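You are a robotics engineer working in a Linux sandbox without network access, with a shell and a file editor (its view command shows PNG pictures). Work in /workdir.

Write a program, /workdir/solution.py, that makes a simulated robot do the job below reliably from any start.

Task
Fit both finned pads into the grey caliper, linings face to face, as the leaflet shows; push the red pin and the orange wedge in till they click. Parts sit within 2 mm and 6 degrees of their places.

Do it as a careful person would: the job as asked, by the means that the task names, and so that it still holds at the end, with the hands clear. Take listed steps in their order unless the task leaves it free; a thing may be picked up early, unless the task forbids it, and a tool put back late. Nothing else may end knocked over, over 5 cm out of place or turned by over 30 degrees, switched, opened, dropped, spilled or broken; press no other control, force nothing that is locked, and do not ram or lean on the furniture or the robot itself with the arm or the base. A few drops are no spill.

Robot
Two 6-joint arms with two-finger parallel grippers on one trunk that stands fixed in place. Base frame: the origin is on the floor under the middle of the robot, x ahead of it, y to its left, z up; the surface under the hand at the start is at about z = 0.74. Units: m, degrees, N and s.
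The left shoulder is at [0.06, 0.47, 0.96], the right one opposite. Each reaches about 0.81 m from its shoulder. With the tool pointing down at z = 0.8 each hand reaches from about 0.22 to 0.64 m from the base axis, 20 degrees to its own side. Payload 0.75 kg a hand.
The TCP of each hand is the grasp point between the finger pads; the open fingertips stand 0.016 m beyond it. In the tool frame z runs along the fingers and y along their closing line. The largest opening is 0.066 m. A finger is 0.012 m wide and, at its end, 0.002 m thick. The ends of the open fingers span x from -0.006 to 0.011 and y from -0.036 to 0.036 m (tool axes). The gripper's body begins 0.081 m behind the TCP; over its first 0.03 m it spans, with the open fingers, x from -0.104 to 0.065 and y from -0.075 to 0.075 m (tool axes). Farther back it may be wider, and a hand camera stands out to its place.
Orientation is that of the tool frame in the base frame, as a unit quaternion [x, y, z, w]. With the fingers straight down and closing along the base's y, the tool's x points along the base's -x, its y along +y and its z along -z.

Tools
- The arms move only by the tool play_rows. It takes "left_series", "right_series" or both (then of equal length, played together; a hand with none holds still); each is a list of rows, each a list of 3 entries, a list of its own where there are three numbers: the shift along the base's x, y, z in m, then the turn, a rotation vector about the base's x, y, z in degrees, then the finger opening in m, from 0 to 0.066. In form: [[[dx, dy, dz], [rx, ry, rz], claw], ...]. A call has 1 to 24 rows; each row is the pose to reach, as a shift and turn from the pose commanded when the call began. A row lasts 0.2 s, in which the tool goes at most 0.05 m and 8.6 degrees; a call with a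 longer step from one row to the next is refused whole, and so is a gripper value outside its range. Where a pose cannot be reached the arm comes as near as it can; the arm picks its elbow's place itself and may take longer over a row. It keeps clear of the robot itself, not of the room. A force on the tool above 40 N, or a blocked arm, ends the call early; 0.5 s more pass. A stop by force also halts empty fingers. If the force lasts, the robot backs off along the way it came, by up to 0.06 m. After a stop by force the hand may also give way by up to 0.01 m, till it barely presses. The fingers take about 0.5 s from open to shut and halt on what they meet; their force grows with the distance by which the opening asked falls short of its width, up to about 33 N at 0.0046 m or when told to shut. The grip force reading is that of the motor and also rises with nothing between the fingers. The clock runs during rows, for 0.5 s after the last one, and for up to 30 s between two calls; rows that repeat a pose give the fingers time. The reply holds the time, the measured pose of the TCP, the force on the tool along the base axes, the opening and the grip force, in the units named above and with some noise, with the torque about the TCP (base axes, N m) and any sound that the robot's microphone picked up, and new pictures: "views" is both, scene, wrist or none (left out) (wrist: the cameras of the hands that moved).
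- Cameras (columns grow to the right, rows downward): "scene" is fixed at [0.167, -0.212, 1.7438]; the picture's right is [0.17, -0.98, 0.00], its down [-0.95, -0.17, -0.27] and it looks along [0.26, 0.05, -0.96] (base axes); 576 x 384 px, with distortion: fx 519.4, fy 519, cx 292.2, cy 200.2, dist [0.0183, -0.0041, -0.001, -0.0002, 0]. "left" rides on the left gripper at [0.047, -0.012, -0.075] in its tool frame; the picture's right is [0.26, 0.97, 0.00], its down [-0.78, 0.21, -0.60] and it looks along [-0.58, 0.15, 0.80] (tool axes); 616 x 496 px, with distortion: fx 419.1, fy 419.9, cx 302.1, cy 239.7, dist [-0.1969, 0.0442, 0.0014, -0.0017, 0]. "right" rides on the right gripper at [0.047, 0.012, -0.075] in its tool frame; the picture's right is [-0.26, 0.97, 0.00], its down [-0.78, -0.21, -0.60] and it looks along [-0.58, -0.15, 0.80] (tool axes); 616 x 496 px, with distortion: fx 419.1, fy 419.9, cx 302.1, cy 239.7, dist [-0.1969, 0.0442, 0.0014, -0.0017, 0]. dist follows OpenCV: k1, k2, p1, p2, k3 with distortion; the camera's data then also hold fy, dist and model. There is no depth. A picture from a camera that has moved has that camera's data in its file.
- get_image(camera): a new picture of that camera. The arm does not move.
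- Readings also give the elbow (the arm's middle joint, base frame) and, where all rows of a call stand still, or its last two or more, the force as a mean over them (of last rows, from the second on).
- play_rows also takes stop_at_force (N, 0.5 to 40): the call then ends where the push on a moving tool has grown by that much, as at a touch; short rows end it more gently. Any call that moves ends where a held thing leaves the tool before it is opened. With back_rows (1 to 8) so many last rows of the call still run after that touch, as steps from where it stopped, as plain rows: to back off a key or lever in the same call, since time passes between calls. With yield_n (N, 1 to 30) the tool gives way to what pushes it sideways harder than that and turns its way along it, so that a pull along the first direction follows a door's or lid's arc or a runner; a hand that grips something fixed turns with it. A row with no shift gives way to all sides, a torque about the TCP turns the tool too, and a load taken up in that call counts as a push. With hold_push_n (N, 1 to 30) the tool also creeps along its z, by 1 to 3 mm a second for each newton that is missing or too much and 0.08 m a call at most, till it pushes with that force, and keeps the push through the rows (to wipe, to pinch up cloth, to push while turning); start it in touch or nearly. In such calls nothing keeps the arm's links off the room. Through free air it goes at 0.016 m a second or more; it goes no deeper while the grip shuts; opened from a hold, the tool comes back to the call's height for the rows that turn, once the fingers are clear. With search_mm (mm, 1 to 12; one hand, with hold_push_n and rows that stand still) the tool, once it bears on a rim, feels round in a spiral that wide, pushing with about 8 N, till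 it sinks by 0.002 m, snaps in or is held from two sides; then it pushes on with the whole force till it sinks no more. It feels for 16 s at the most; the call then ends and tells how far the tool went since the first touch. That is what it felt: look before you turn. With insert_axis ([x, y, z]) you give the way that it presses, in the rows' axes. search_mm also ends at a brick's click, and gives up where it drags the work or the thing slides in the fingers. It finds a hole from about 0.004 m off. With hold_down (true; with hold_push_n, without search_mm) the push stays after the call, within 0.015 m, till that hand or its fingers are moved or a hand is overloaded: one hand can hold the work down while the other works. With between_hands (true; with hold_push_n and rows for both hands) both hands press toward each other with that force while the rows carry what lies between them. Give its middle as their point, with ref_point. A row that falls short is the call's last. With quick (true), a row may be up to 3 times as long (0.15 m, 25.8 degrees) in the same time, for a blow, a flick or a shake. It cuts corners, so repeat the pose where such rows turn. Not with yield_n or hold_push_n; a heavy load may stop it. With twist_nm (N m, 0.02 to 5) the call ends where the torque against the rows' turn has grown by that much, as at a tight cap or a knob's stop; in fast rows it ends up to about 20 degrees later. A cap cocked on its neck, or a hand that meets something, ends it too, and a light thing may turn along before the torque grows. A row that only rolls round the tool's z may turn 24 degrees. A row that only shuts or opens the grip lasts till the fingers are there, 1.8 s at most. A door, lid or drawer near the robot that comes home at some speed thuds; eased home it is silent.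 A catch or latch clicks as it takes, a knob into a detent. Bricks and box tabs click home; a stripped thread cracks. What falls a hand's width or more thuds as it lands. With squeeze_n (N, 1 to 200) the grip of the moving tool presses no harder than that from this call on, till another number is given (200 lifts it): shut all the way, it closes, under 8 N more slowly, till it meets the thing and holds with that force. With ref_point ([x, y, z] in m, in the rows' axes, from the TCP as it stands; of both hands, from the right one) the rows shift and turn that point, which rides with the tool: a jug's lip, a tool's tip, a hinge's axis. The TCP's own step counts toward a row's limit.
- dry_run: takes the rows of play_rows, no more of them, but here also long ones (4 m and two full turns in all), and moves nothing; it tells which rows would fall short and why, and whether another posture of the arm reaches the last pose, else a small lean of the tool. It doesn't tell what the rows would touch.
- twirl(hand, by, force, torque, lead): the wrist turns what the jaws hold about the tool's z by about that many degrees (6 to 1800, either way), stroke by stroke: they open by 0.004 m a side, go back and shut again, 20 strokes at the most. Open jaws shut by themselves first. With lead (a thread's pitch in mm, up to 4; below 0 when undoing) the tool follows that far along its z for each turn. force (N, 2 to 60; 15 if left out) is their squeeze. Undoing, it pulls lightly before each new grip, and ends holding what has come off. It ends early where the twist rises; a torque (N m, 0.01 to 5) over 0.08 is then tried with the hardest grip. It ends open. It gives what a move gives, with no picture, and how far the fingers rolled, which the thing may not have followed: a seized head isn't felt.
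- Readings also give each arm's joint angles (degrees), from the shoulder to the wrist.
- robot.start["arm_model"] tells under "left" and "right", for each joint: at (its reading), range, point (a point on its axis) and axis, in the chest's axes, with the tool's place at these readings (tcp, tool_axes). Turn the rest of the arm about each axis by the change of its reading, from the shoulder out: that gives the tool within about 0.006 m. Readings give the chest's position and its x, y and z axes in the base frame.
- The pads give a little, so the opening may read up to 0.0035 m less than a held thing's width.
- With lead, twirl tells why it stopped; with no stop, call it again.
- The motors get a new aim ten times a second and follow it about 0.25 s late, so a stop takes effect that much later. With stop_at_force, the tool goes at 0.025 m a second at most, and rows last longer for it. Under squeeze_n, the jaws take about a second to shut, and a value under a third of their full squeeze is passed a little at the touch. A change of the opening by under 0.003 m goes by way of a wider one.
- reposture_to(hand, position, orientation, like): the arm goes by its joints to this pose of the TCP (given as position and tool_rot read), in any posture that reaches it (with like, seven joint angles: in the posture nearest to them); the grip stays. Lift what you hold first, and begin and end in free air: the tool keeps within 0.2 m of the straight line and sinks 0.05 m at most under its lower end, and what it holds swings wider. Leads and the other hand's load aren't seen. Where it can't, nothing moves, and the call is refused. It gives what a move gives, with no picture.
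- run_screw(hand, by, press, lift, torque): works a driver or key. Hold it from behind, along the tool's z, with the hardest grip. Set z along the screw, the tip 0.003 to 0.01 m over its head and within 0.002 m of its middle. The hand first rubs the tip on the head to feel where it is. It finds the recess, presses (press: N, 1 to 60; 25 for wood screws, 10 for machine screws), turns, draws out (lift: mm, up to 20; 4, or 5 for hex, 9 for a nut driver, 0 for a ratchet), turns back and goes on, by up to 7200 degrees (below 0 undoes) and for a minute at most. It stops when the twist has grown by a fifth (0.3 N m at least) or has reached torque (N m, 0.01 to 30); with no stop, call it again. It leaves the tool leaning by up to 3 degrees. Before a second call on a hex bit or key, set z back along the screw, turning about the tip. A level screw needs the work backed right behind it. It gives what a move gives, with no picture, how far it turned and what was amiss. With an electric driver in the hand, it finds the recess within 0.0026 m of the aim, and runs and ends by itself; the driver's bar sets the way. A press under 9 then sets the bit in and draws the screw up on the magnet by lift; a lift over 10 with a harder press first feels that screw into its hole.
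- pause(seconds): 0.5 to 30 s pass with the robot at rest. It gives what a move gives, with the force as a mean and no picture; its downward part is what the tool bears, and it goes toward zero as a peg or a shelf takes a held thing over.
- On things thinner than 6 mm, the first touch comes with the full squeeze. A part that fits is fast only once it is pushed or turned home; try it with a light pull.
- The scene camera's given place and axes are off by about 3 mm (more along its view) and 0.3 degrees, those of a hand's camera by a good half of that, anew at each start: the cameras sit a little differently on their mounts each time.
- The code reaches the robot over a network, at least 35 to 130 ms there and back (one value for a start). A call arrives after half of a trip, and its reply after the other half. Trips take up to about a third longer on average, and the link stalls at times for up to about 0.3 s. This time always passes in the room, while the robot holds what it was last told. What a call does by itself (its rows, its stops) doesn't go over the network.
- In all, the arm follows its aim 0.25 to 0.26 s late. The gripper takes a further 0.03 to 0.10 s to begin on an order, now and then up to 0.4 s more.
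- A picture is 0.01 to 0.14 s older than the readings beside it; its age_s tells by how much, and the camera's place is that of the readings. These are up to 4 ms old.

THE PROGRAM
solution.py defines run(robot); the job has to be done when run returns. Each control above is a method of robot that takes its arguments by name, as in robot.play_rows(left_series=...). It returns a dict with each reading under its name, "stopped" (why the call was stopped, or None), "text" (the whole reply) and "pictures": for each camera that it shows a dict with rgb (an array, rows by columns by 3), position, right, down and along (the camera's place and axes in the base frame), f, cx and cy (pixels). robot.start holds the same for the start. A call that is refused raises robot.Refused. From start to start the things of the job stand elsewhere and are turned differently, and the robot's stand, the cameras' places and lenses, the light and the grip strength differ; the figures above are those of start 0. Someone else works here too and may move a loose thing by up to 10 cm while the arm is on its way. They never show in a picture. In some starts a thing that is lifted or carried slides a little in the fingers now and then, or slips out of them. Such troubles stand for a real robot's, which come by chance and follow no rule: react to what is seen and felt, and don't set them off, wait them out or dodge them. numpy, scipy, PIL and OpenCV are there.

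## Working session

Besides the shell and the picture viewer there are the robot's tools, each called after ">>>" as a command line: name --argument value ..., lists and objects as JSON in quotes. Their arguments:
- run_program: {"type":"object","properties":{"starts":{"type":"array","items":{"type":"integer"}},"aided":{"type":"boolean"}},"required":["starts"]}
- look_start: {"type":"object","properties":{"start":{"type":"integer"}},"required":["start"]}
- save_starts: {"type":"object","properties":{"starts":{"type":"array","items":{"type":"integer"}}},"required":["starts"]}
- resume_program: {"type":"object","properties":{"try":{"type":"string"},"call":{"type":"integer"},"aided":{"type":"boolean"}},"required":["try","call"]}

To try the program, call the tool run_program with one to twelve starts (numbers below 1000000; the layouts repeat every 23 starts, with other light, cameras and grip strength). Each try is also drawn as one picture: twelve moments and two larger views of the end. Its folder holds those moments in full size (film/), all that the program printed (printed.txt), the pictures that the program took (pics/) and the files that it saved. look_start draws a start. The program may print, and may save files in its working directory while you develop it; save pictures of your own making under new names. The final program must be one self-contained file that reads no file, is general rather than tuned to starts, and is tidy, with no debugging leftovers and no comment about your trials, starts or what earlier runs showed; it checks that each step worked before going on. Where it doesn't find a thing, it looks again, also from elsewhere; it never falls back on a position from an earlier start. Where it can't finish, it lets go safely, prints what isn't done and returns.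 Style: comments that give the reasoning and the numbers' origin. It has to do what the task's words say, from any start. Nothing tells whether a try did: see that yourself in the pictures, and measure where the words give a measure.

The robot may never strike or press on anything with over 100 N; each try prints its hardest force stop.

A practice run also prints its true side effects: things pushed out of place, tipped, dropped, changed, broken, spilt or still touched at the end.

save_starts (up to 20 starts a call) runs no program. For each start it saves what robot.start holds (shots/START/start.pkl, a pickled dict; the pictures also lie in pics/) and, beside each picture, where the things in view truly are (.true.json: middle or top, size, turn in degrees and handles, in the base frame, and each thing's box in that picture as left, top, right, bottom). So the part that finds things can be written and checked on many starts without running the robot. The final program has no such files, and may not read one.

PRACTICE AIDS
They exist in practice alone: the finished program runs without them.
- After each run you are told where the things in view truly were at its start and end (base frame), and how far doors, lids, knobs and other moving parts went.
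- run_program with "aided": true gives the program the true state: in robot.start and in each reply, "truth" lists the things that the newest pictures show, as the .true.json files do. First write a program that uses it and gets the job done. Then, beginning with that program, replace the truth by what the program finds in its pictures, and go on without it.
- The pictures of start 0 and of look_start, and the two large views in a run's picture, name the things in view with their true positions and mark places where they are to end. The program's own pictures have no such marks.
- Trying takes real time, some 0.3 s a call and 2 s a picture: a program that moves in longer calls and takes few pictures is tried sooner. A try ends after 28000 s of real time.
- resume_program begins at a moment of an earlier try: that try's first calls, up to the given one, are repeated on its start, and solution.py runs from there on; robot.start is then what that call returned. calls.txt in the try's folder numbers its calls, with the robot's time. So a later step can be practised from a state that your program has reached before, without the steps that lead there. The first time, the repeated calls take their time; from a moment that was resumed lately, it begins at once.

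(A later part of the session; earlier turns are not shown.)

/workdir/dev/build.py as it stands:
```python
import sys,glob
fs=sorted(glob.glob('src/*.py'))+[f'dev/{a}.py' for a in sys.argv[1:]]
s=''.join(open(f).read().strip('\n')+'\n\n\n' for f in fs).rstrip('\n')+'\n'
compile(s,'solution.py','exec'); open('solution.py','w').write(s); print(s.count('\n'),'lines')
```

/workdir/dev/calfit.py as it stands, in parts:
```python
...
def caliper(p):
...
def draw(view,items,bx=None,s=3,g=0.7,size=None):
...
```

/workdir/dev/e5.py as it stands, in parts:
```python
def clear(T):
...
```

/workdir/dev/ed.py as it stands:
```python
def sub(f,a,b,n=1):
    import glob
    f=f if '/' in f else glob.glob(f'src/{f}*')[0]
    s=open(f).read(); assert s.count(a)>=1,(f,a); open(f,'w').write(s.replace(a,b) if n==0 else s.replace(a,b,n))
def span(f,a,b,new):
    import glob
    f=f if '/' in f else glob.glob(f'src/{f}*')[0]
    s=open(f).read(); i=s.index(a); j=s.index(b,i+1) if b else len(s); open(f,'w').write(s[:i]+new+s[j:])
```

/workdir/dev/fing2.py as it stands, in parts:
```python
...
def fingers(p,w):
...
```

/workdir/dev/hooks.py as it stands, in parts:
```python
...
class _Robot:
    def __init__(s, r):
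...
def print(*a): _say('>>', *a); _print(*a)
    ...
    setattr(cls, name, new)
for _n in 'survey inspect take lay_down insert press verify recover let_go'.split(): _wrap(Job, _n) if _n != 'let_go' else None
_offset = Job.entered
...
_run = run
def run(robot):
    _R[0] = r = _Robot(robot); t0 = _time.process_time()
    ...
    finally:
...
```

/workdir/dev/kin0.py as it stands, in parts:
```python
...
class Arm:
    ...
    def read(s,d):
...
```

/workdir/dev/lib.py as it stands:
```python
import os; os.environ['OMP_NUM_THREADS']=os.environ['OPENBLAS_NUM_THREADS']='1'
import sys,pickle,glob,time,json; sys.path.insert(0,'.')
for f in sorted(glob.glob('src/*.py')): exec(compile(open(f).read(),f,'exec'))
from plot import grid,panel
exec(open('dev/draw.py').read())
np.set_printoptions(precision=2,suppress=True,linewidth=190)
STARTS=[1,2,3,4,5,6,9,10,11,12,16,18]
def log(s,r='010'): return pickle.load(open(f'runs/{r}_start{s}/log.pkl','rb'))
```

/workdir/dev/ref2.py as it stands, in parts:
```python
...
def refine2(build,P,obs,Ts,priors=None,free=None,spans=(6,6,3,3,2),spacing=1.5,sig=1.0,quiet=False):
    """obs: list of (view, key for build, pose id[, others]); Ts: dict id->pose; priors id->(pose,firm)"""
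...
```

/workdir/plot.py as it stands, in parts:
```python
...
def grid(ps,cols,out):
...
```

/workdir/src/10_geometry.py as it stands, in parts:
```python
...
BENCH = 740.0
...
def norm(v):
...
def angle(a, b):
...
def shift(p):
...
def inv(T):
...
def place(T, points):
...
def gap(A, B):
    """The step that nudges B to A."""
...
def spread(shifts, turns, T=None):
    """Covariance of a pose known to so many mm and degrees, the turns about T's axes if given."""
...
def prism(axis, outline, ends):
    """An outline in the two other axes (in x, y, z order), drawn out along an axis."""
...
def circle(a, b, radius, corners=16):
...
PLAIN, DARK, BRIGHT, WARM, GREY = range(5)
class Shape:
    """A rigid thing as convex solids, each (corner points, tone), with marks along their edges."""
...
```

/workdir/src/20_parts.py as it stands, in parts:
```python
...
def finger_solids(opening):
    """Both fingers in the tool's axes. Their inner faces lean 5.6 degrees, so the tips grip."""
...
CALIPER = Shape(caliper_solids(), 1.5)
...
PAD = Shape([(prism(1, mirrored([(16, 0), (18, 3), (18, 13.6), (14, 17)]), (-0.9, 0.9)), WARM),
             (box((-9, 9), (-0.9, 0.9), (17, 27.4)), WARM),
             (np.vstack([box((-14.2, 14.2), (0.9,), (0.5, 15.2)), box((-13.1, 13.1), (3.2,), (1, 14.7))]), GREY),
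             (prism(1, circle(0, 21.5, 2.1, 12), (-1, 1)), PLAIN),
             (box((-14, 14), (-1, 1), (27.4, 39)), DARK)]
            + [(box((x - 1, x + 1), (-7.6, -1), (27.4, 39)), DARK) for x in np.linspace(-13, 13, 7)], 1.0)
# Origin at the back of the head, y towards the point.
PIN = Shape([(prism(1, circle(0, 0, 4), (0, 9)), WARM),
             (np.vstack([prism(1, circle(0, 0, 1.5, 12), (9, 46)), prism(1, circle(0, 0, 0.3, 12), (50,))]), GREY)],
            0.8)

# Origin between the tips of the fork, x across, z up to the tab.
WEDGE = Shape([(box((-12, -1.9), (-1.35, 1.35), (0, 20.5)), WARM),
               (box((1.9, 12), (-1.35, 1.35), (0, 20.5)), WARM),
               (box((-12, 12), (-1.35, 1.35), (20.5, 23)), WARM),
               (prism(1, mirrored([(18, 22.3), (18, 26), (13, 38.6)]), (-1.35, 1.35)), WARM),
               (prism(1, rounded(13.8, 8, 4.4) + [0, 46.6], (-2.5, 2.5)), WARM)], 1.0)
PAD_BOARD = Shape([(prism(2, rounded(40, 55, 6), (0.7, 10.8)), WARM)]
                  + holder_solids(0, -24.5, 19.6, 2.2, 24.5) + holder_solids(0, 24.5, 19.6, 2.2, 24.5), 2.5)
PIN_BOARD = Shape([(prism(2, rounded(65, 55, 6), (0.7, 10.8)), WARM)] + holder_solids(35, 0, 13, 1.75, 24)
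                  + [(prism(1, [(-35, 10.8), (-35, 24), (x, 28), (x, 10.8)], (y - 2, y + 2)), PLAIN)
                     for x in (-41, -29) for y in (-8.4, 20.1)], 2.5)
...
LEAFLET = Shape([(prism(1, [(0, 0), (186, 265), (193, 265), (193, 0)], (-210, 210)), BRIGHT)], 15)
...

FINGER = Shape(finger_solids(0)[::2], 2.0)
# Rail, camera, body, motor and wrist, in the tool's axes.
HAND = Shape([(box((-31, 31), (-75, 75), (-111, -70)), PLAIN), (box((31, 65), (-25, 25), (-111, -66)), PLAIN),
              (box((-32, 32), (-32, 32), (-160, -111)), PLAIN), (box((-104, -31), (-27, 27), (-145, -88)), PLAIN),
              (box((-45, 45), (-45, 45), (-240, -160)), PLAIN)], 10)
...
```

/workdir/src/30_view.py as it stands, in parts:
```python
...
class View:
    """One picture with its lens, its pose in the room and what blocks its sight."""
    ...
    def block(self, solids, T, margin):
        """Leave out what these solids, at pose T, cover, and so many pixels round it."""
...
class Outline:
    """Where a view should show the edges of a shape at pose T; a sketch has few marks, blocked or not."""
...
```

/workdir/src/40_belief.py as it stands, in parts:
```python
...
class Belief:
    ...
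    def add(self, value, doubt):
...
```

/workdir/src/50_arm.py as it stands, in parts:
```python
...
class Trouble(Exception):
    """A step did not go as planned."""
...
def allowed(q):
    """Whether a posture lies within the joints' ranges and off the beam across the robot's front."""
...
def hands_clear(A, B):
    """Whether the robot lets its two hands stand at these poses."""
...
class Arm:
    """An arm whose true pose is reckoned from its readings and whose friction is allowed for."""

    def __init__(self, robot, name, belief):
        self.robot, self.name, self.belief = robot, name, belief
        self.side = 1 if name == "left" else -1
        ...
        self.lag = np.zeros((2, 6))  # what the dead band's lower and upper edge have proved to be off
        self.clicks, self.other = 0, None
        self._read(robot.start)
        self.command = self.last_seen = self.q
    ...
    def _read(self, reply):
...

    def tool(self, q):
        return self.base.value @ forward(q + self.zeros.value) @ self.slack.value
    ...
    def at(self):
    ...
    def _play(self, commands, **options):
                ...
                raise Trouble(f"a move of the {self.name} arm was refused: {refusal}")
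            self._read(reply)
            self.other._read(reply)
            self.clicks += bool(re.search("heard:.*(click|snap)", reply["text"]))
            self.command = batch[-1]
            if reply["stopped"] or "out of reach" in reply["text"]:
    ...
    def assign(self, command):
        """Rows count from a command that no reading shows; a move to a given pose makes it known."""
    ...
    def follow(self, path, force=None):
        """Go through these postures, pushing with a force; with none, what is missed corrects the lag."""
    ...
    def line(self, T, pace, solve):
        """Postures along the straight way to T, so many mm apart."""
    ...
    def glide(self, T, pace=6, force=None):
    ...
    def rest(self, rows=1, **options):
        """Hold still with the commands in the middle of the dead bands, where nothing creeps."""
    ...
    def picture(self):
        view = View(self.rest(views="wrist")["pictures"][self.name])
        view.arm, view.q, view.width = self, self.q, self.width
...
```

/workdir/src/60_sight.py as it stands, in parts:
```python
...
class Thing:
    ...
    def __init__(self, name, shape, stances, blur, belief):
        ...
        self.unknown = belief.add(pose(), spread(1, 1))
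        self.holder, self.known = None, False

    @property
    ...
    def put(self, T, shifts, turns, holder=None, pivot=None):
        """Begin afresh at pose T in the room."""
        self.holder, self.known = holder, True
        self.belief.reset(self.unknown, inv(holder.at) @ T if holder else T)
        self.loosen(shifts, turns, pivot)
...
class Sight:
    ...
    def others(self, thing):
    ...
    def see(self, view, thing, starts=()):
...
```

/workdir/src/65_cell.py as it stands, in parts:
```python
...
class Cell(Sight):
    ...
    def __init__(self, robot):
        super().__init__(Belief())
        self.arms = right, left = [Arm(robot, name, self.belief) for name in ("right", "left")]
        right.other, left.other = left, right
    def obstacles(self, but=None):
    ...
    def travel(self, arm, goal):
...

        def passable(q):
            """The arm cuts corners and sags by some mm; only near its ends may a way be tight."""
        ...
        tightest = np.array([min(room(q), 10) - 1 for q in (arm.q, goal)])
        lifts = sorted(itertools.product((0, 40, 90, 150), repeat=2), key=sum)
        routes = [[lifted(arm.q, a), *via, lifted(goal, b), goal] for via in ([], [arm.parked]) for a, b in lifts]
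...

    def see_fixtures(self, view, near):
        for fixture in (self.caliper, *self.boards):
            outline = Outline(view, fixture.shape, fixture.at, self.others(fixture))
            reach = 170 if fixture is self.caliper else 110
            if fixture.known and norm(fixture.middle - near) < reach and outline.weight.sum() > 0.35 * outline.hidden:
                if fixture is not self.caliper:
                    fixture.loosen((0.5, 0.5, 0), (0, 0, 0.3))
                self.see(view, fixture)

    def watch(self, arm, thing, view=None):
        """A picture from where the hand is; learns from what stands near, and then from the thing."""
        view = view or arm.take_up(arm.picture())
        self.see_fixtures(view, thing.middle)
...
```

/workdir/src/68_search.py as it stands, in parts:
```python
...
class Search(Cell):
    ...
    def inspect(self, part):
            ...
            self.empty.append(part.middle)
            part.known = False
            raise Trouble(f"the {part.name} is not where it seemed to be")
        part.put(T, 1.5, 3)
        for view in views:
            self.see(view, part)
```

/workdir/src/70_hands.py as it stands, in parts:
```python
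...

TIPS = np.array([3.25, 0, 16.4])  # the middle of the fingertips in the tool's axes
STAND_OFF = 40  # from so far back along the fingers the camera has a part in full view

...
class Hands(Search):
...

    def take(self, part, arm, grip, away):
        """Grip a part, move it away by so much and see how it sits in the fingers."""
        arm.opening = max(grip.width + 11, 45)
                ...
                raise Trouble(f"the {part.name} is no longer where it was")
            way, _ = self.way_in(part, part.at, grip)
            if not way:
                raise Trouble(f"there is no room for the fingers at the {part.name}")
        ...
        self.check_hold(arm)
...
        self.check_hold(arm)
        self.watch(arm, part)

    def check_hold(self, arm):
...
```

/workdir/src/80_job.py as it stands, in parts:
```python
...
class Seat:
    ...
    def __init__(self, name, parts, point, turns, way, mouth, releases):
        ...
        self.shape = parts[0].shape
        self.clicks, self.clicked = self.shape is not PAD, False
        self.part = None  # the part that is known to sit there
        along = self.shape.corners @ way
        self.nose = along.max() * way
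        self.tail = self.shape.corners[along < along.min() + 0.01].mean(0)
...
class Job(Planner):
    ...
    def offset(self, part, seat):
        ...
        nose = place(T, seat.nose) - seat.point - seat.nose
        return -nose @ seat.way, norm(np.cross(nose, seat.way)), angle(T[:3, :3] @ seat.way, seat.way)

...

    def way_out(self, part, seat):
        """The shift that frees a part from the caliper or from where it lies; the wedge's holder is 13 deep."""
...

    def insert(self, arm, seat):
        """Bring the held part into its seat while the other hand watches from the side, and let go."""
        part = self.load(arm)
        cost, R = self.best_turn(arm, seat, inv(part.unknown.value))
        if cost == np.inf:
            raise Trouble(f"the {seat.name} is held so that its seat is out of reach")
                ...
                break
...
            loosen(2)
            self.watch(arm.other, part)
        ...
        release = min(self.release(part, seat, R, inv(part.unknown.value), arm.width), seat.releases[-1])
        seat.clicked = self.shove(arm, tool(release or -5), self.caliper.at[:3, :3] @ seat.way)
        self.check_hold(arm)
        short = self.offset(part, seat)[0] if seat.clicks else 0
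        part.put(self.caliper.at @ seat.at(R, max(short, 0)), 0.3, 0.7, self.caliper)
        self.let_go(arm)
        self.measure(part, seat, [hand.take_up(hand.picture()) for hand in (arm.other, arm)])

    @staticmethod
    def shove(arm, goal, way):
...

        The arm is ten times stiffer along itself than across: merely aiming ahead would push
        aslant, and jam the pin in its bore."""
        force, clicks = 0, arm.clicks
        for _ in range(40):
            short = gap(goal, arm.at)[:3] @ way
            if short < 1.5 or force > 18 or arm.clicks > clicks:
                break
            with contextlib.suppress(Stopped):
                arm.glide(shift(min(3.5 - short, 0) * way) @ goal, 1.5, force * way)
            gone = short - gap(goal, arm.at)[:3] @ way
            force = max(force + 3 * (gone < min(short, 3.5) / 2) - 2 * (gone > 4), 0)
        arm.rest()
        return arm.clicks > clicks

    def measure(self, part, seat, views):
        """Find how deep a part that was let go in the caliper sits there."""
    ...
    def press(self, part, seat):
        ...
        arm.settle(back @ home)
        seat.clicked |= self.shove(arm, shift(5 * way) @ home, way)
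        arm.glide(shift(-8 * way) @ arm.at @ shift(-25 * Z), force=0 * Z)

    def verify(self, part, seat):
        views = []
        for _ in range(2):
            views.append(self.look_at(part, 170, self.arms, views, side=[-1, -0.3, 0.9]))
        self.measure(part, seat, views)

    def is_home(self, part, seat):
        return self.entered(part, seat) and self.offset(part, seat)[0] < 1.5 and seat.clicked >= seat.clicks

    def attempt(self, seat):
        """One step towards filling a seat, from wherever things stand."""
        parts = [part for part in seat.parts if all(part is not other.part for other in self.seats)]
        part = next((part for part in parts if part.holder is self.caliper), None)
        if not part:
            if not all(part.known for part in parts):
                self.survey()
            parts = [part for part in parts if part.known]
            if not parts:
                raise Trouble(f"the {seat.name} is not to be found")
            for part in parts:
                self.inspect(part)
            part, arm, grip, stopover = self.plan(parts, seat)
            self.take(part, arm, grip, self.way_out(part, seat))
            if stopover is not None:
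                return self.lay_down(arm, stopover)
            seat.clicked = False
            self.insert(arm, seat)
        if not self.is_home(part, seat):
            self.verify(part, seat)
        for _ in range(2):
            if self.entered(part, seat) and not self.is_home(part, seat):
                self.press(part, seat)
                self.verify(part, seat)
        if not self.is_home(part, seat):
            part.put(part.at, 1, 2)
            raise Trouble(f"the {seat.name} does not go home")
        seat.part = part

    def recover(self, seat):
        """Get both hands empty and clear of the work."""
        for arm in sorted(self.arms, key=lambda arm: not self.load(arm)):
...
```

View /workdir/v/a.png

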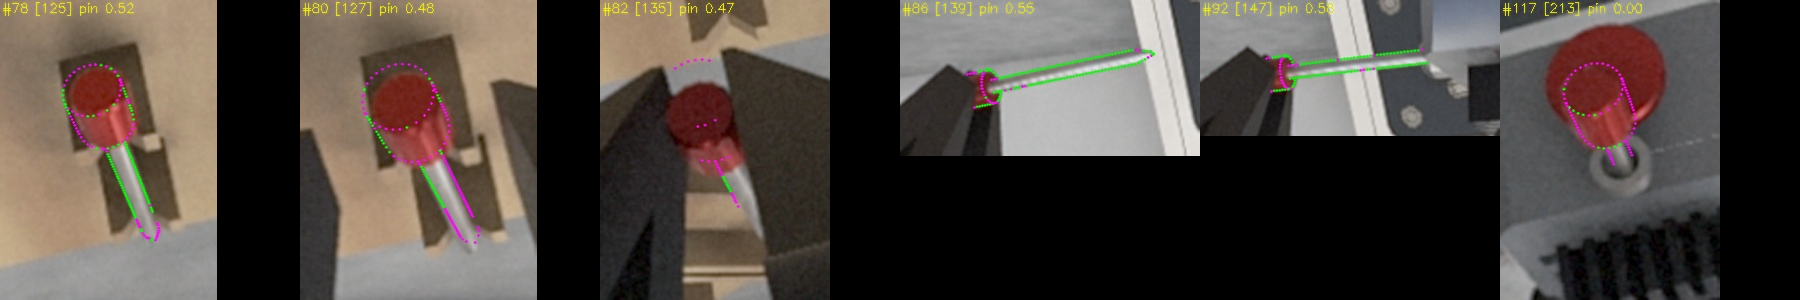

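```bash
cd /workdir && python3 - <<'E'
import json,glob
seen=set()
for f in sorted(glob.glob('shots/*/pics/*.true.json')):
    for t in json.load(open(f))['things']:
        if t['name'] in('pad pin','transport wedge','finned pad','pin board','pad board') and t['name'] not in seen: seen.add(t['name']); print({k:v for k,v in t.items() if k!='box'})
E
cat dev/ref2.py | head -60; cat dev/draw.py
```

```text
{'name': 'finned pad', 'centre': [0.412, -0.123, 0.743], 'size': [0.011, 0.036, 0.039], 'yaw': -56.0, 'tilt': 76, 'foot_top_z': [0.733, 0.753]}
{'name': 'pad pin', 'centre': [0.407, -0.224, 0.766], 'size': [0.008, 0.008, 0.05], 'yaw': -5.0, 'tilt': 90, 'foot_top_z': [0.762, 0.77]}
{'name': 'transport wedge', 'centre': [0.471, -0.252, 0.779], 'size': [0.005, 0.036, 0.055], 'yaw': -109.0, 'tilt': 2, 'foot_top_z': [0.752, 0.807]}
{'name': 'pad board', 'centre': [0.342, -0.01, 0.752], 'size': [0.11, 0.08, 0.024], 'yaw': -91.0, 'tilt': 0, 'foot_top_z': [0.74, 0.764]}
{'name': 'pin board', 'centre': [0.439, -0.239, 0.754], 'size': [0.11, 0.13, 0.028], 'yaw': -109.0, 'tilt': 0, 'foot_top_z': [0.74, 0.768]}
import sys; sys.path.insert(0,'dev')
from calfit import *
def refine2(build,P,obs,Ts,priors=None,free=None,spans=(6,6,3,3,2),spacing=1.5,sig=1.0,quiet=False):
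    """obs: list of (view, key for build, pose id[, others]); Ts: dict id->pose; priors id->(pose,firm)"""
    P=dict(P); P00=dict(P); free=list(P) if free is None else free; Ts=dict(Ts); ids=list(Ts); n=len(free); N=n+6*len(ids)
    for span in spans:
        cache={}; data=[]
        for v,key,pid,*oth in obs:
            if key not in cache:
                sh=Shape(build(P,key),spacing); m=sh.marks; ia,ib=m[:,0].astype(int),m[:,1].astype(int); D=[]
                for k in free:
                    c=np.vstack([a for a,_ in build({**P,k:P[k]+.01},key)]); d=(c-sh.corners)*100; D.append(d[ia]*(1-m[:,2:3])+d[ib]*m[:,2:3])
                cache[key]=sh,np.array(D).reshape(n,len(m),3)
            sh,D=cache[key]; o=Outline(v,sh,Ts[pid],*oth)
            if not len(o.index): continue
            J=o.slopes(); i=ids.index(pid)
            F=np.c_[np.einsum('kij,ij->ik',D[:,o.index]@Ts[pid][:3,:3].T,J[:,:3]),J]
            data.append((np.r_[np.arange(n),n+6*i+np.arange(6)],F,*o.edges_near(span),o.weight[:,None]))
        H0=np.zeros((N,N)); H0[:n,:n]=np.eye(n)/sig**2; x0=np.zeros(N); x0[:n]=[P[k]-P00[k] for k in free]
        for i,pid in enumerate(ids):
            s=slice(n+6*i,n+6*i+6)
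            if priors and pid in priors: H0[s,s]=priors[pid][1]; x0[s]=gap(Ts[pid],priors[pid][0])
            else: H0[s,s]=np.eye(6)*.01
        x=np.zeros(N)
        for sl in np.geomspace(span/2,max(span/5,.5),8):
            H=H0.copy(); b=-H0@x0
            for ix,F,off,cl,w in data:
                s=cl**2*np.exp(-.5*((off-(F@x[ix])[:,None])/sl)**2); s*=.25*w/(s.sum(1,keepdims=True)+.15)
                H[np.ix_(ix,ix)]+=(F.T*s.sum(1))@F/sl**2; b[ix]+=F.T@(s*off).sum(1)/sl**2
            x=np.linalg.solve(H,b)
        for j,k in enumerate(free): P[k]+=x[j]
        for i,pid in enumerate(ids): Ts[pid]=nudged(Ts[pid],x[n+6*i:n+6*i+6])
    sd=np.sqrt(np.diag(np.linalg.inv(H)))[:n]
    if not quiet: print(', '.join(f'{k}={P[k]:.2f}'+('?' if s>.3 else '') for k,s in zip(free,sd)))
    return P,Ts
STARTS=[1,2,3,4,5,6,9,10,11,12,16,18]
def log(s,r='010'): return pickle.load(open(f'runs/{r}_start{s}/log.pkl','rb'))
def mount(n):
    sg=1 if n=='left' else -1
    u,_,vt=np.linalg.svd(np.array([[.2566*sg,-.7747,-.578],[.9665,.2065*sg,.1524*sg],[.0012*sg,-.5977,.8017]])); return pose(u@vt,[47,-12.3*sg,-75.4])
def draw(view,items,bx=None,s=3,g=0.7,size=None):
    os_=[Outline(view,sh,T,*o) for sh,T,*o in items]
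    px=np.vstack([o.pixels for o in os_])
    if bx is None:
        if not len(px): px=np.array([[0,0],[616,496.]])
        bx=np.r_[np.maximum(px.min(0)-12,0),np.minimum(px.max(0)+12,view.free.shape[::-1])].astype(int)
    if size: s=min(size[0]/(bx[2]-bx[0]),size[1]/(bx[3]-bx[1]))
    im=cv2.resize(view.rgb[bx[1]:bx[3],bx[0]:bx[2]],None,fx=s,fy=s,interpolation=cv2.INTER_CUBIC); im=(255*np.clip(im/255,0,1)**g).astype('uint8')
    for o in os_:
        for p,w in zip(o.pixels,o.support()):
            cv2.circle(im,tuple(np.round(((p-bx[:2]+.5)*s-.5)*8).astype(int)),8,(0,255,0) if w>.3 else (255,0,255),-1,cv2.LINE_AA,3)
    return im
```

```bash
cd /workdir && cat >> dev/lib.py <<'E'
_s=open('dev/ref2.py').read(); exec(_s[_s.index('def refine2'):_s.index('STARTS=')])
SHAPES=[CALIPER,LEAFLET,PIN_BOARD,PAD_BOARD,PAD,PAD,PIN,WEDGE]
@functools.lru_cache(4)
def runlog(r,s): return pickle.load(open(f'runs/{r:03d}_start{s}/log.pkl','rb'))
def view_of(r,s,e):
    p=dict(runlog(r,s)['log'][e['n']][2]['pictures'][e['arm']]); p['rgb']=cv2.imdecode(p['rgb'],1)
    v=View(p); v.at=e['cam']; v.block(finger_solids(e['width']),e['tool'],4); v.n=e['n']
    return v,[(SHAPES[i],T) for i,T in enumerate(e['all']) if T is not None and i!=e['thing']]
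def out(ims,cols=6):
    os.system('rm -f v/*.png'); grid(ims,cols,'v/a.png')
E
cat > dev/pinfit.py <<'E'
from lib import *
def build(P,key):
    return [(np.vstack([prism(1,circle(0,0,P['r0']),(0,)),prism(1,circle(0,0,P['r1']),(P['h'],))]),WARM),(np.vstack([prism(1,circle(0,0,P['s'],12),(P['h'],P['c'])),prism(1,circle(0,0,P['t'],12),(50,))]),GREY)]
P=dict(r0=4,r1=4,h=9,s=1.5,c=46,t=.3); obs=[];Ts={};pr={}
for r,s in((19,1),(19,20),(17,1)):
    for i,e in enumerate(runlog(r,s)['sees']):
        if e['thing']==6 and e['score']>.4 and not e['held'] and norm(e['cam'][:3,3]-e['at'][:3,3])<215:
            v,o=view_of(r,s,e)
            if Outline(v,PIN,e['at'],o).hidden>25: continue
            k=(r,s,i); obs.append((v,0,k,o)); Ts[k]=e['at']; pr[k]=(e['at'],np.linalg.inv(spread(2,3)))
print(len(obs))
P,T2=refine2(build,P,obs,Ts,pr,spacing=.8,spans=(8,6,4,3,2,2))
sh=Shape(build(P,0),.8)
for v,_,k,o in obs: print(k,(inv(Ts[k])@T2[k]@[0,25,0,1])[:3].round(1)-[0,25,0],end='; ')
out([draw(v,[(sh,T2[k],o)],size=(400,400)) for v,_,k,o in obs[:8]],4)
E
python3 dev/pinfit.py
```

```text
32
r0=3.81, r1=3.93, h=8.70, s=0.00, c=46.00?, t=0.00
(19, 1, 75) [-0.1  0.8  0.6]; (19, 1, 76) [ 0.2  1.  -0. ]; (19, 1, 78) [-1.2 -0.4  0.8]; (19, 1, 80) [-0.9 -0.3  0.8]; (19, 1, 86) [-0.1  0.3  0.1]; (19, 1, 90) [-0.1  0.5  0.1]; (19, 1, 92) [0.2 0.6 0.1]; (19, 1, 96) [-0.1  1.4 -0.8]; (19, 1, 98) [ 0.   2.3 -0.4]; (19, 1, 100) [ 0.   0.7 -1. ]; (19, 1, 105) [ 0.2 -0.3  0.1]; (19, 1, 109) [ 0.4 -0.4  0. ]; (19, 1, 111) [ 0.6  0.3 -0.1]; (19, 20, 84) [-0.1  0.9 -0. ]; (19, 20, 85) [ 0.1  1.  -0.1]; (19, 20, 88) [ 0.5 -0.6  1.4]; (19, 20, 91) [ 0.6 -1.3  0.5]; (17, 1, 68) [-0.1  0.8 -0.3]; (17, 1, 84) [-0.2  0.7 -0.2]; (17, 1, 85) [0.1 0.8 0. ]; (17, 1, 87) [-1.4  1.2 -1.2]; (17, 1, 89) [0.3 0.4 3.1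]; (17, 1, 94) [-0.2  0.1 -0.4]; (17, 1, 98) [ 0.1  0.1 -0.7]; (17, 1, 100) [ 0.8 -0.1 -0.3]; (17, 1, 102) [-0.2  0.1 -0.4]; (17, 1, 106) [-0.3 -0.1 -0.4]; (17, 1, 108) [ 0.   0.1 -0.8]; (17, 1, 170) [-0.4  0.3  0.3]; (17, 1, 173) [-0.3  0.4  0.2]; (17, 1, 174) [-0.6  0.4  1.2]; (17, 1, 175) [-1.2  0.6  0.6]; 
```

View /workdir/v/a.png

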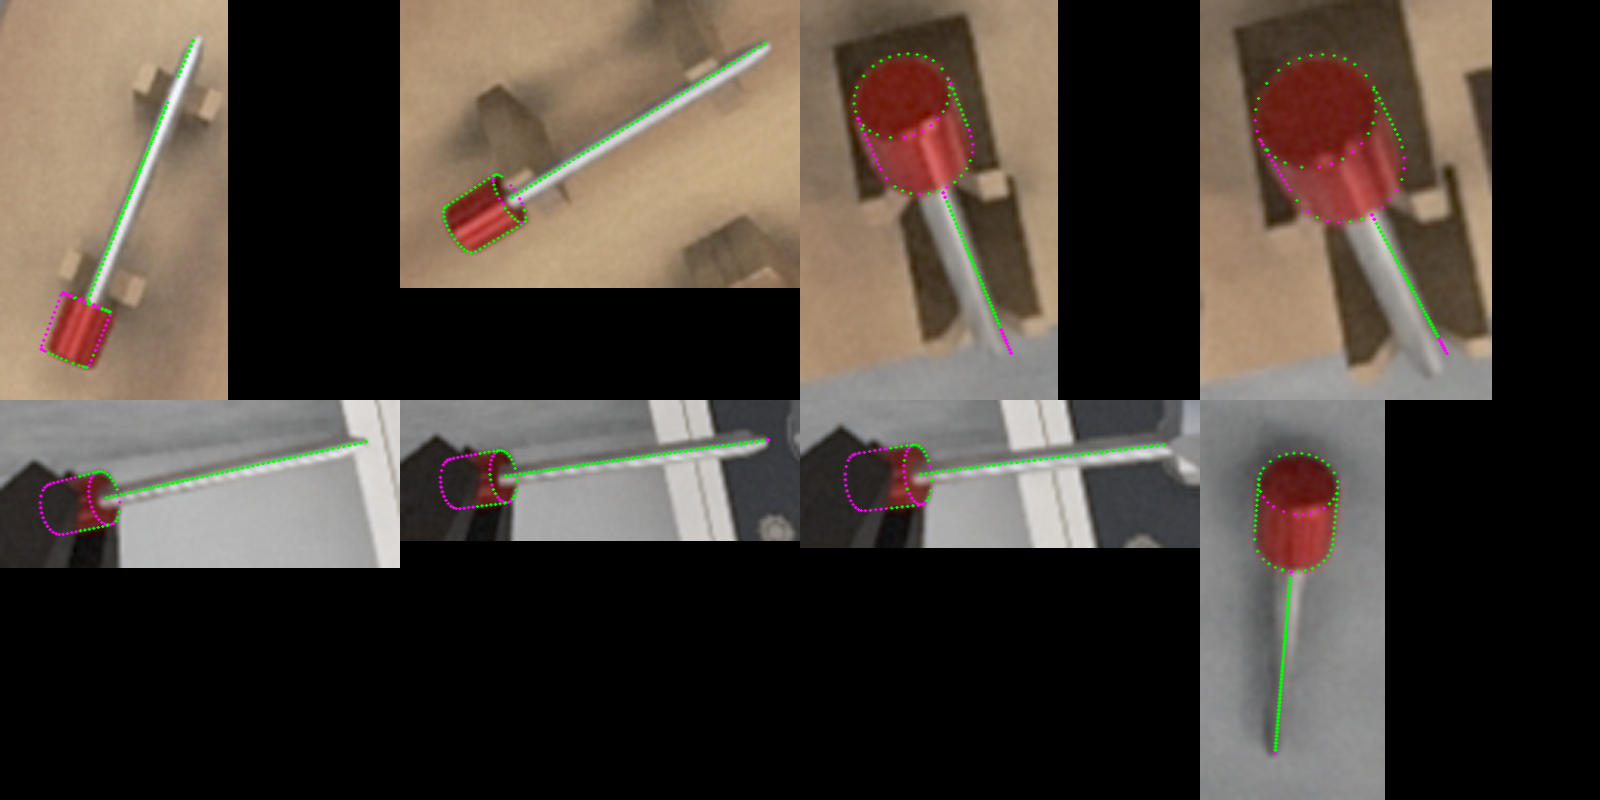

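```bash
cd /workdir && sed -i 's/spans=(8,6,4,3,2,2)/spans=(2,2,2,2,2)/; s/c=46,t=.3/c=47.5,t=.5/; s/^for v,_,k,o in obs: print.*/print(np.median([(inv(Ts[k])@T2[k]@[0,25,0,1])[:3]-[0,25,0] for v,_,k,o in obs],0))/; s/Ts\[k\]=e\[.at.\];/Ts[k]=e["at"]@shift([0,.6,0]);/' dev/pinfit.py && python3 dev/pinfit.py
```

```text
32
r0=3.82, r1=3.92, h=8.67, s=1.25, c=48.17, t=-0.08
[-0.02 -0.15  0.05]
```

View /workdir/v/a.png

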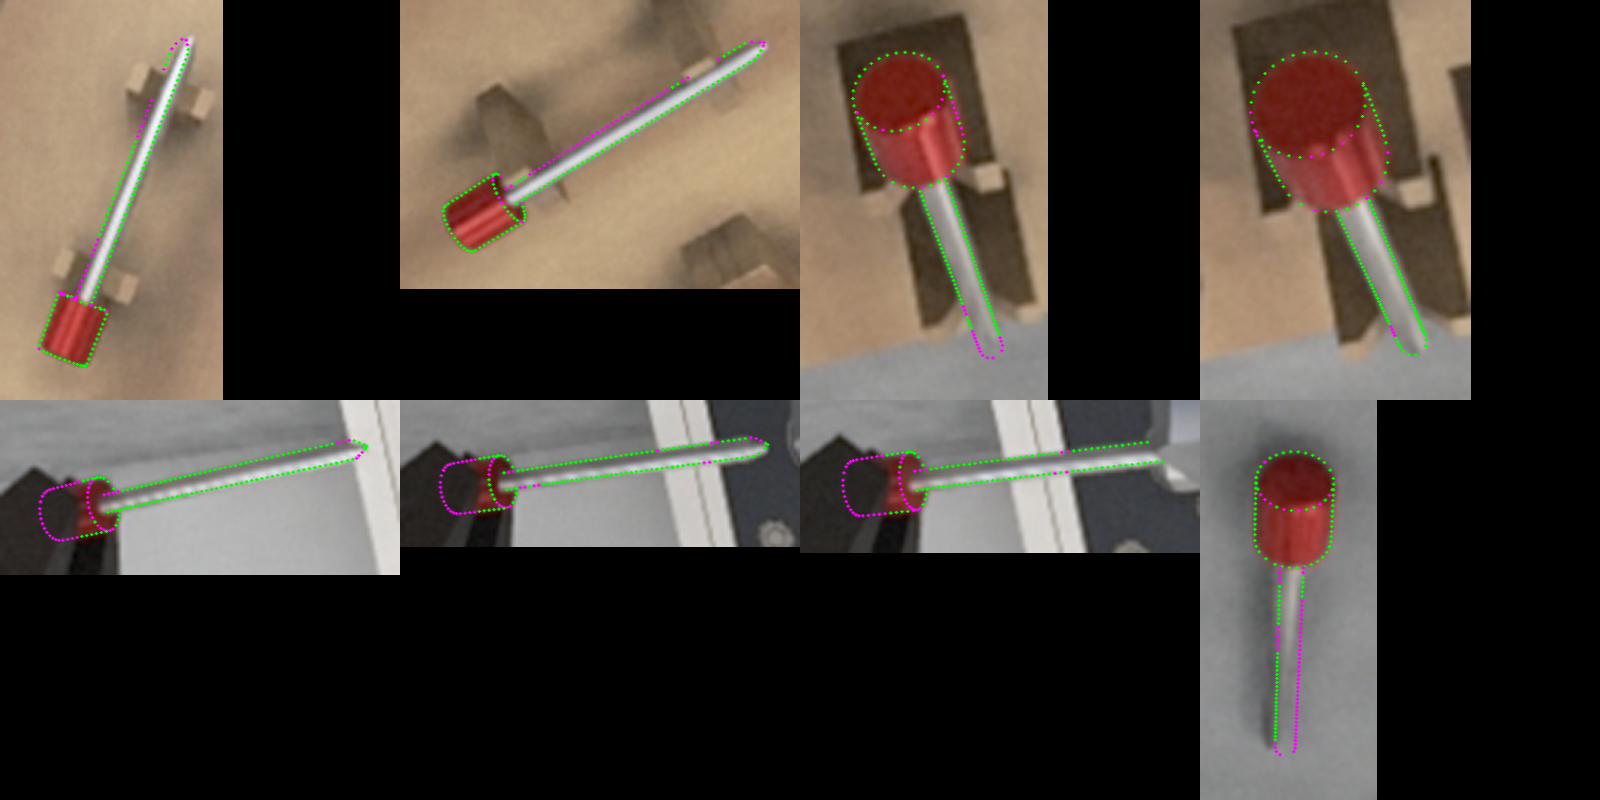

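```bash
cd /workdir && python3 - <<'E'
exec(open('dev/ed.py').read())
span('20','PIN = Shape(','# Origin between the tips','''PIN = Shape([(prism(1, circle(0, 0, 3.9), (0, 8.8)), WARM),
             (np.vstack([prism(1, circle(0, 0, 1.35, 12), (8.8, 47.8)), [0, 50, 0]]), GREY)], 0.8)

''')
# sounds
sub('50','def __init__(self, robot, name, belief):\n        self.robot, self.name, self.belief = robot, name, belief','def __init__(self, robot, name, belief, sounds):\n        self.robot, self.name, self.belief, self.sounds = robot, name, belief, sounds')
sub('50','        self.clicks, self.other = 0, None\n','        self.other = None\n')
sub('50','''            self._read(reply)
            self.other._read(reply)
            self.clicks += bool(re.search("heard:.*(click|snap)", reply["text"]))
''','''            self._note(reply)
''')
sub('50','''            self._read(reply)
            self.command = self.q if''','''            self._note(reply)
            self.command = self.q if''')
sub('50','''    def tool(self, q):''','''    def _note(self, reply):
        self._read(reply)
        self.other._read(reply)
        for heard in re.findall("heard:.*", reply["text"]):
            self.sounds += re.findall("click|snap|pop", heard)

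    def tool(self, q):''')
sub('65','''        self.arms = right, left = [Arm(robot, name, self.belief) for name in ("right", "left")]''','''        self.sounds = []  # a catch snaps or clicks as it takes, and pops as it lets go
        self.arms = right, left = [Arm(robot, name, self.belief, self.sounds) for name in ("right", "left")]''')
span('65','        def passable(q):','        lifts = sorted','''        def height(q):
            return place(arm.tool(q), [TIPS, *HAND.corners])[:, 2].min() - BENCH

        def passable(q):
            """The arm cuts corners and sags by some mm, and loose things, up to 67 mm tall, may have
            been moved: only near its ends may a way be tight or low."""
            gone = arm.tool(q)[:3, 3] - ends
            far, aside = np.linalg.norm(gone, axis=1), np.linalg.norm(gone[:, :2], axis=1)
            return ((far.min() < 25 or allowed(q) and hands_clear(arm.tool(q), other.at))
                    and height(q) > min(75, *(lowest + aside / 2)) and room(q) > min(20, *(tightest + far / 5)))

        ends = np.array([arm.tool(q)[:3, 3] for q in (arm.q, goal)])
        tightest, lowest = np.transpose([(min(room(q), 10) - 1, height(q) - 10) for q in (arm.q, goal)])
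''')
sub('70','''TIPS = np.array([3.25, 0, 16.4])  # the middle of the fingertips in the tool's axes
''','')
sub('20','''FINGER = Shape(''','''TIPS = np.array([3.25, 0, 16.4])  # the middle of the fingertips in the tool's axes
FINGER = Shape(''')
span('65','    def see_fixtures(','    def watch(','''    def see_fixtures(self, view, near):
        """Learn from the caliper and the boards near a point; a board that should show and doesn't is lost."""
        for fixture, reach in ((self.caliper, 170), (self.pin_board, 110), (self.pad_board, 110)):
            outline = Outline(view, fixture.shape, fixture.at, self.others(fixture))
            if fixture.known and norm(fixture.middle - near) < reach and outline.weight.sum() > 0.35 * outline.hidden:
                if fixture is self.caliper:
                    self.see(view, fixture)
                else:
                    fixture.loosen((0.5, 0.5, 0), (0, 0, 0.3))
                    fixture.lost = not self.see(view, fixture)

''')
sub('60','''        self.holder, self.known = None, False
''','''        self.holder, self.grip, self.known, self.lost = None, None, False, False
''')
sub('60','''        self.holder, self.known = holder, True
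''','''        self.holder, self.known, self.lost = holder, True, False
''')
sub('70','''            way, _ = self.way_in(part, part.at, grip)
''','''            if back and any(board.lost for board in self.boards):
                raise Trouble("a board is no longer where it was")
            way, _ = self.way_in(part, part.at, grip)
''')
sub('80','''        self.clicks, self.clicked = self.shape is not PAD, False
        self.part = None  # the part that is known to sit there
''','''        self.part = None  # the part that is known to sit there
        self.jammed = False  # whether pressing has failed, so that the part has to come out again
''')
sub('80','''        return -nose @ seat.way, norm(np.cross(nose, seat.way)), angle(T[:3, :3] @ seat.way, seat.way)''','''        slant = max(angle(T[:3, :3] @ seat.way, seat.way), min(angle(T[:3, 1], R[:, 1]) for R in seat.turns))
        return -nose @ seat.way, norm(np.cross(nose, seat.way)), slant''')
span('80','''        seat.clicked = self.shove(''','''    def measure(''','''        self.shove(arm, tool(release or -5), self.caliper.at[:3, :3] @ seat.way)
        self.check_hold(arm)
        part.put(self.caliper.at @ seat.at(R, max(self.offset(part, seat)[0], 0)), 0.3, 0.7, self.caliper)
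        self.let_go(arm)

    def shove(self, arm, goal, way):
        """Work the tool along a way to a pose, pushing 3 N harder at each stall. Ends at a click.

        The arm is ten times stiffer along itself than across: merely aiming ahead would push
        aslant, and jam the pin in its bore."""
        force, fast = 0, self.clicked()
        for _ in range(40):
            short = gap(goal, arm.at)[:3] @ way
            if short < 1.5 or force > 18 or self.clicked() > fast:
                break
            with contextlib.suppress(Stopped):
                arm.glide(shift(min(3.5 - short, 0) * way) @ goal, 1.5, force * way)
            gone = short - gap(goal, arm.at)[:3] @ way
            force = max(force + 3 * (gone < min(short, 3.5) / 2) - 2 * (gone > 4), 0)
        arm.rest()

    def clicked(self):
        return bool(self.sounds) and self.sounds[-1] != "pop"

''')
sub('80','seat.clicked |= self.shove','self.shove')
span('80','    def verify(','def run(','''    def verify(self, part, seat):
        """See from two sides how a part sits, and that those fitted before it still do."""
        views = []
        for _ in range(2):
            views.append(self.look_at(part, 170, self.arms, views, side=[-1, -0.3, 0.9]))
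        for earlier in self.seats[:self.seats.index(seat)]:
            fitted, earlier.part = earlier.part, None
            self.measure(fitted, earlier, views)
            if not self.is_home(fitted, earlier):
                raise Trouble(f"the {earlier.name} has shifted")
            earlier.part = fitted
        self.measure(part, seat, views)
        return self.is_home(part, seat) and (seat.shape is PAD or self.clicked())

    def is_home(self, part, seat):
        return self.entered(part, seat) and self.offset(part, seat)[0] < 1.5

    def find(self, parts):
        """Those of the parts that a close look confirms."""
        if not all(thing.known and not thing.lost for thing in parts + self.boards):
            self.survey()
        return [part for part in parts if part.known and self.inspect(part)]

    def attempt(self, seat):
        """One step towards filling a seat, from wherever things stand."""
        parts = [part for part in seat.parts if all(part is not other.part for other in self.seats)]
        inside = [part for part in parts if part.holder and self.entered(part, seat)]
        parts = inside or self.find([part for part in parts if not part.holder])
        if not parts:
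            raise Trouble(f"the {seat.name} is not to be found")
        part = max(parts, key=lambda part: self.entered(part, seat))
        if seat.jammed or not self.entered(part, seat):
            part, arm, grip, stopover = self.plan(parts, seat)
            self.take(part, arm, grip)
            self.withdraw(arm, seat)
            seat.jammed = False
            if stopover is not None:
                return self.lay_down(arm, stopover)
            self.insert(arm, seat)
        for presses in range(3):
            if self.verify(part, seat):
                seat.part = part
                return self.sounds.clear()
            if presses == 2 or not self.entered(part, seat):
                break
            self.press(part, seat)
        seat.jammed = True
        part.put(part.at, 1, 2)
        raise Trouble(f"the {seat.name} does not go home")

    def recover(self, seat):
        """Get both hands empty and clear of the work; a part that has entered its seat stays there."""
        for arm in sorted(self.arms, key=lambda arm: not self.load(arm)):
            for last in (False, False, True):
                with reported():
                    part = self.load(arm)
                    if part and (last or self.entered(part, seat) and not seat.jammed):
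                        part.put(part.at, 2, 4)
                        self.let_go(arm)
                    elif part:
                        self.withdraw(arm, seat)
                        self.lay_down(arm)
                    elif self.room(arm.at, arm.width, self.obstacles(), 12) < 12:
                        self.let_go(arm)
                    break

    def work(self):
        for arm in sorted(self.arms, key=lambda arm: -arm.side * arm.at[1, 3]):
            arm.assign(arm.parked)
        for _ in range(30):
            seat = next((seat for seat in self.seats if not seat.part), None)
            if not seat:
                break
            with reported():
                self.attempt(seat)
            self.recover(seat)
        for arm in self.arms:
            with reported():
                self.travel(arm, arm.parked)


@contextlib.contextmanager
def reported():
    try:
        yield
    except Trouble as trouble:
        print(f"Trouble: {trouble}.")


''')
span('80','    def way_out(','    def insert(','''    def withdraw(self, arm, seat):
        """Free the held part from the caliper or from where it lies; the wedge's holder is 13 mm deep."""
        short, aside, _ = self.offset(self.load(arm), seat)
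        if aside < 15 and -20 < short < seat.mouth + 10:
            way = -self.caliper.at[:3, :3] @ seat.way
            self.shove(arm, shift((seat.mouth + 10 - short) * way) @ arm.at, way)
        else:
            arm.follow(arm.line(shift(28 * Z) @ arm.at, 4, arm.nearest), force=0 * Z)
        self.check_hold(arm)
        if self.entered(self.load(arm), seat):
            raise Trouble(f"the {seat.name} does not come out")

''')
sub('80','''            arm.glide(shift(self.way_out(part, seat)) @ arm.at, 3, force=0 * Z)
''','''            self.withdraw(arm, seat)
''')
sub('80','''        part = self.load(arm)
        cost, R =''','''        part = self.load(arm)
        self.watch(arm, part)
        cost, R =''')
sub('70','''    def take(self, part, arm, grip, away):
        """Grip a part, move it away by so much and see how it sits in the fingers."""''','''    def take(self, part, arm, grip):
        """Close in on a part, looking twice on the way, and grip it."""''')
sub('70','''        arm.glide(shift(away) @ arm.at, 4, force=0 * Z)
        self.check_hold(arm)
        self.watch(arm, part)
''','')
sub('70','''        part = self.load(arm)
        tool, places''','''        part = self.load(arm)
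        self.watch(arm, part)
        tool, places''')
sub('68','''            part.known = False
            raise Trouble(f"the {part.name} is not where it seemed to be")
        part.put(T, 1.5, 3)
        for view in views:
            self.see(view, part)''','''            part.known = False
            return False
        part.put(T, 1.5, 3)
        for view in views:
            self.see(view, part)
        return True''')
sub('dev/hooks.py',"verify recover let_go","verify let_go")
E
python3 dev/build.py hooks
```

```text
1858 lines
```

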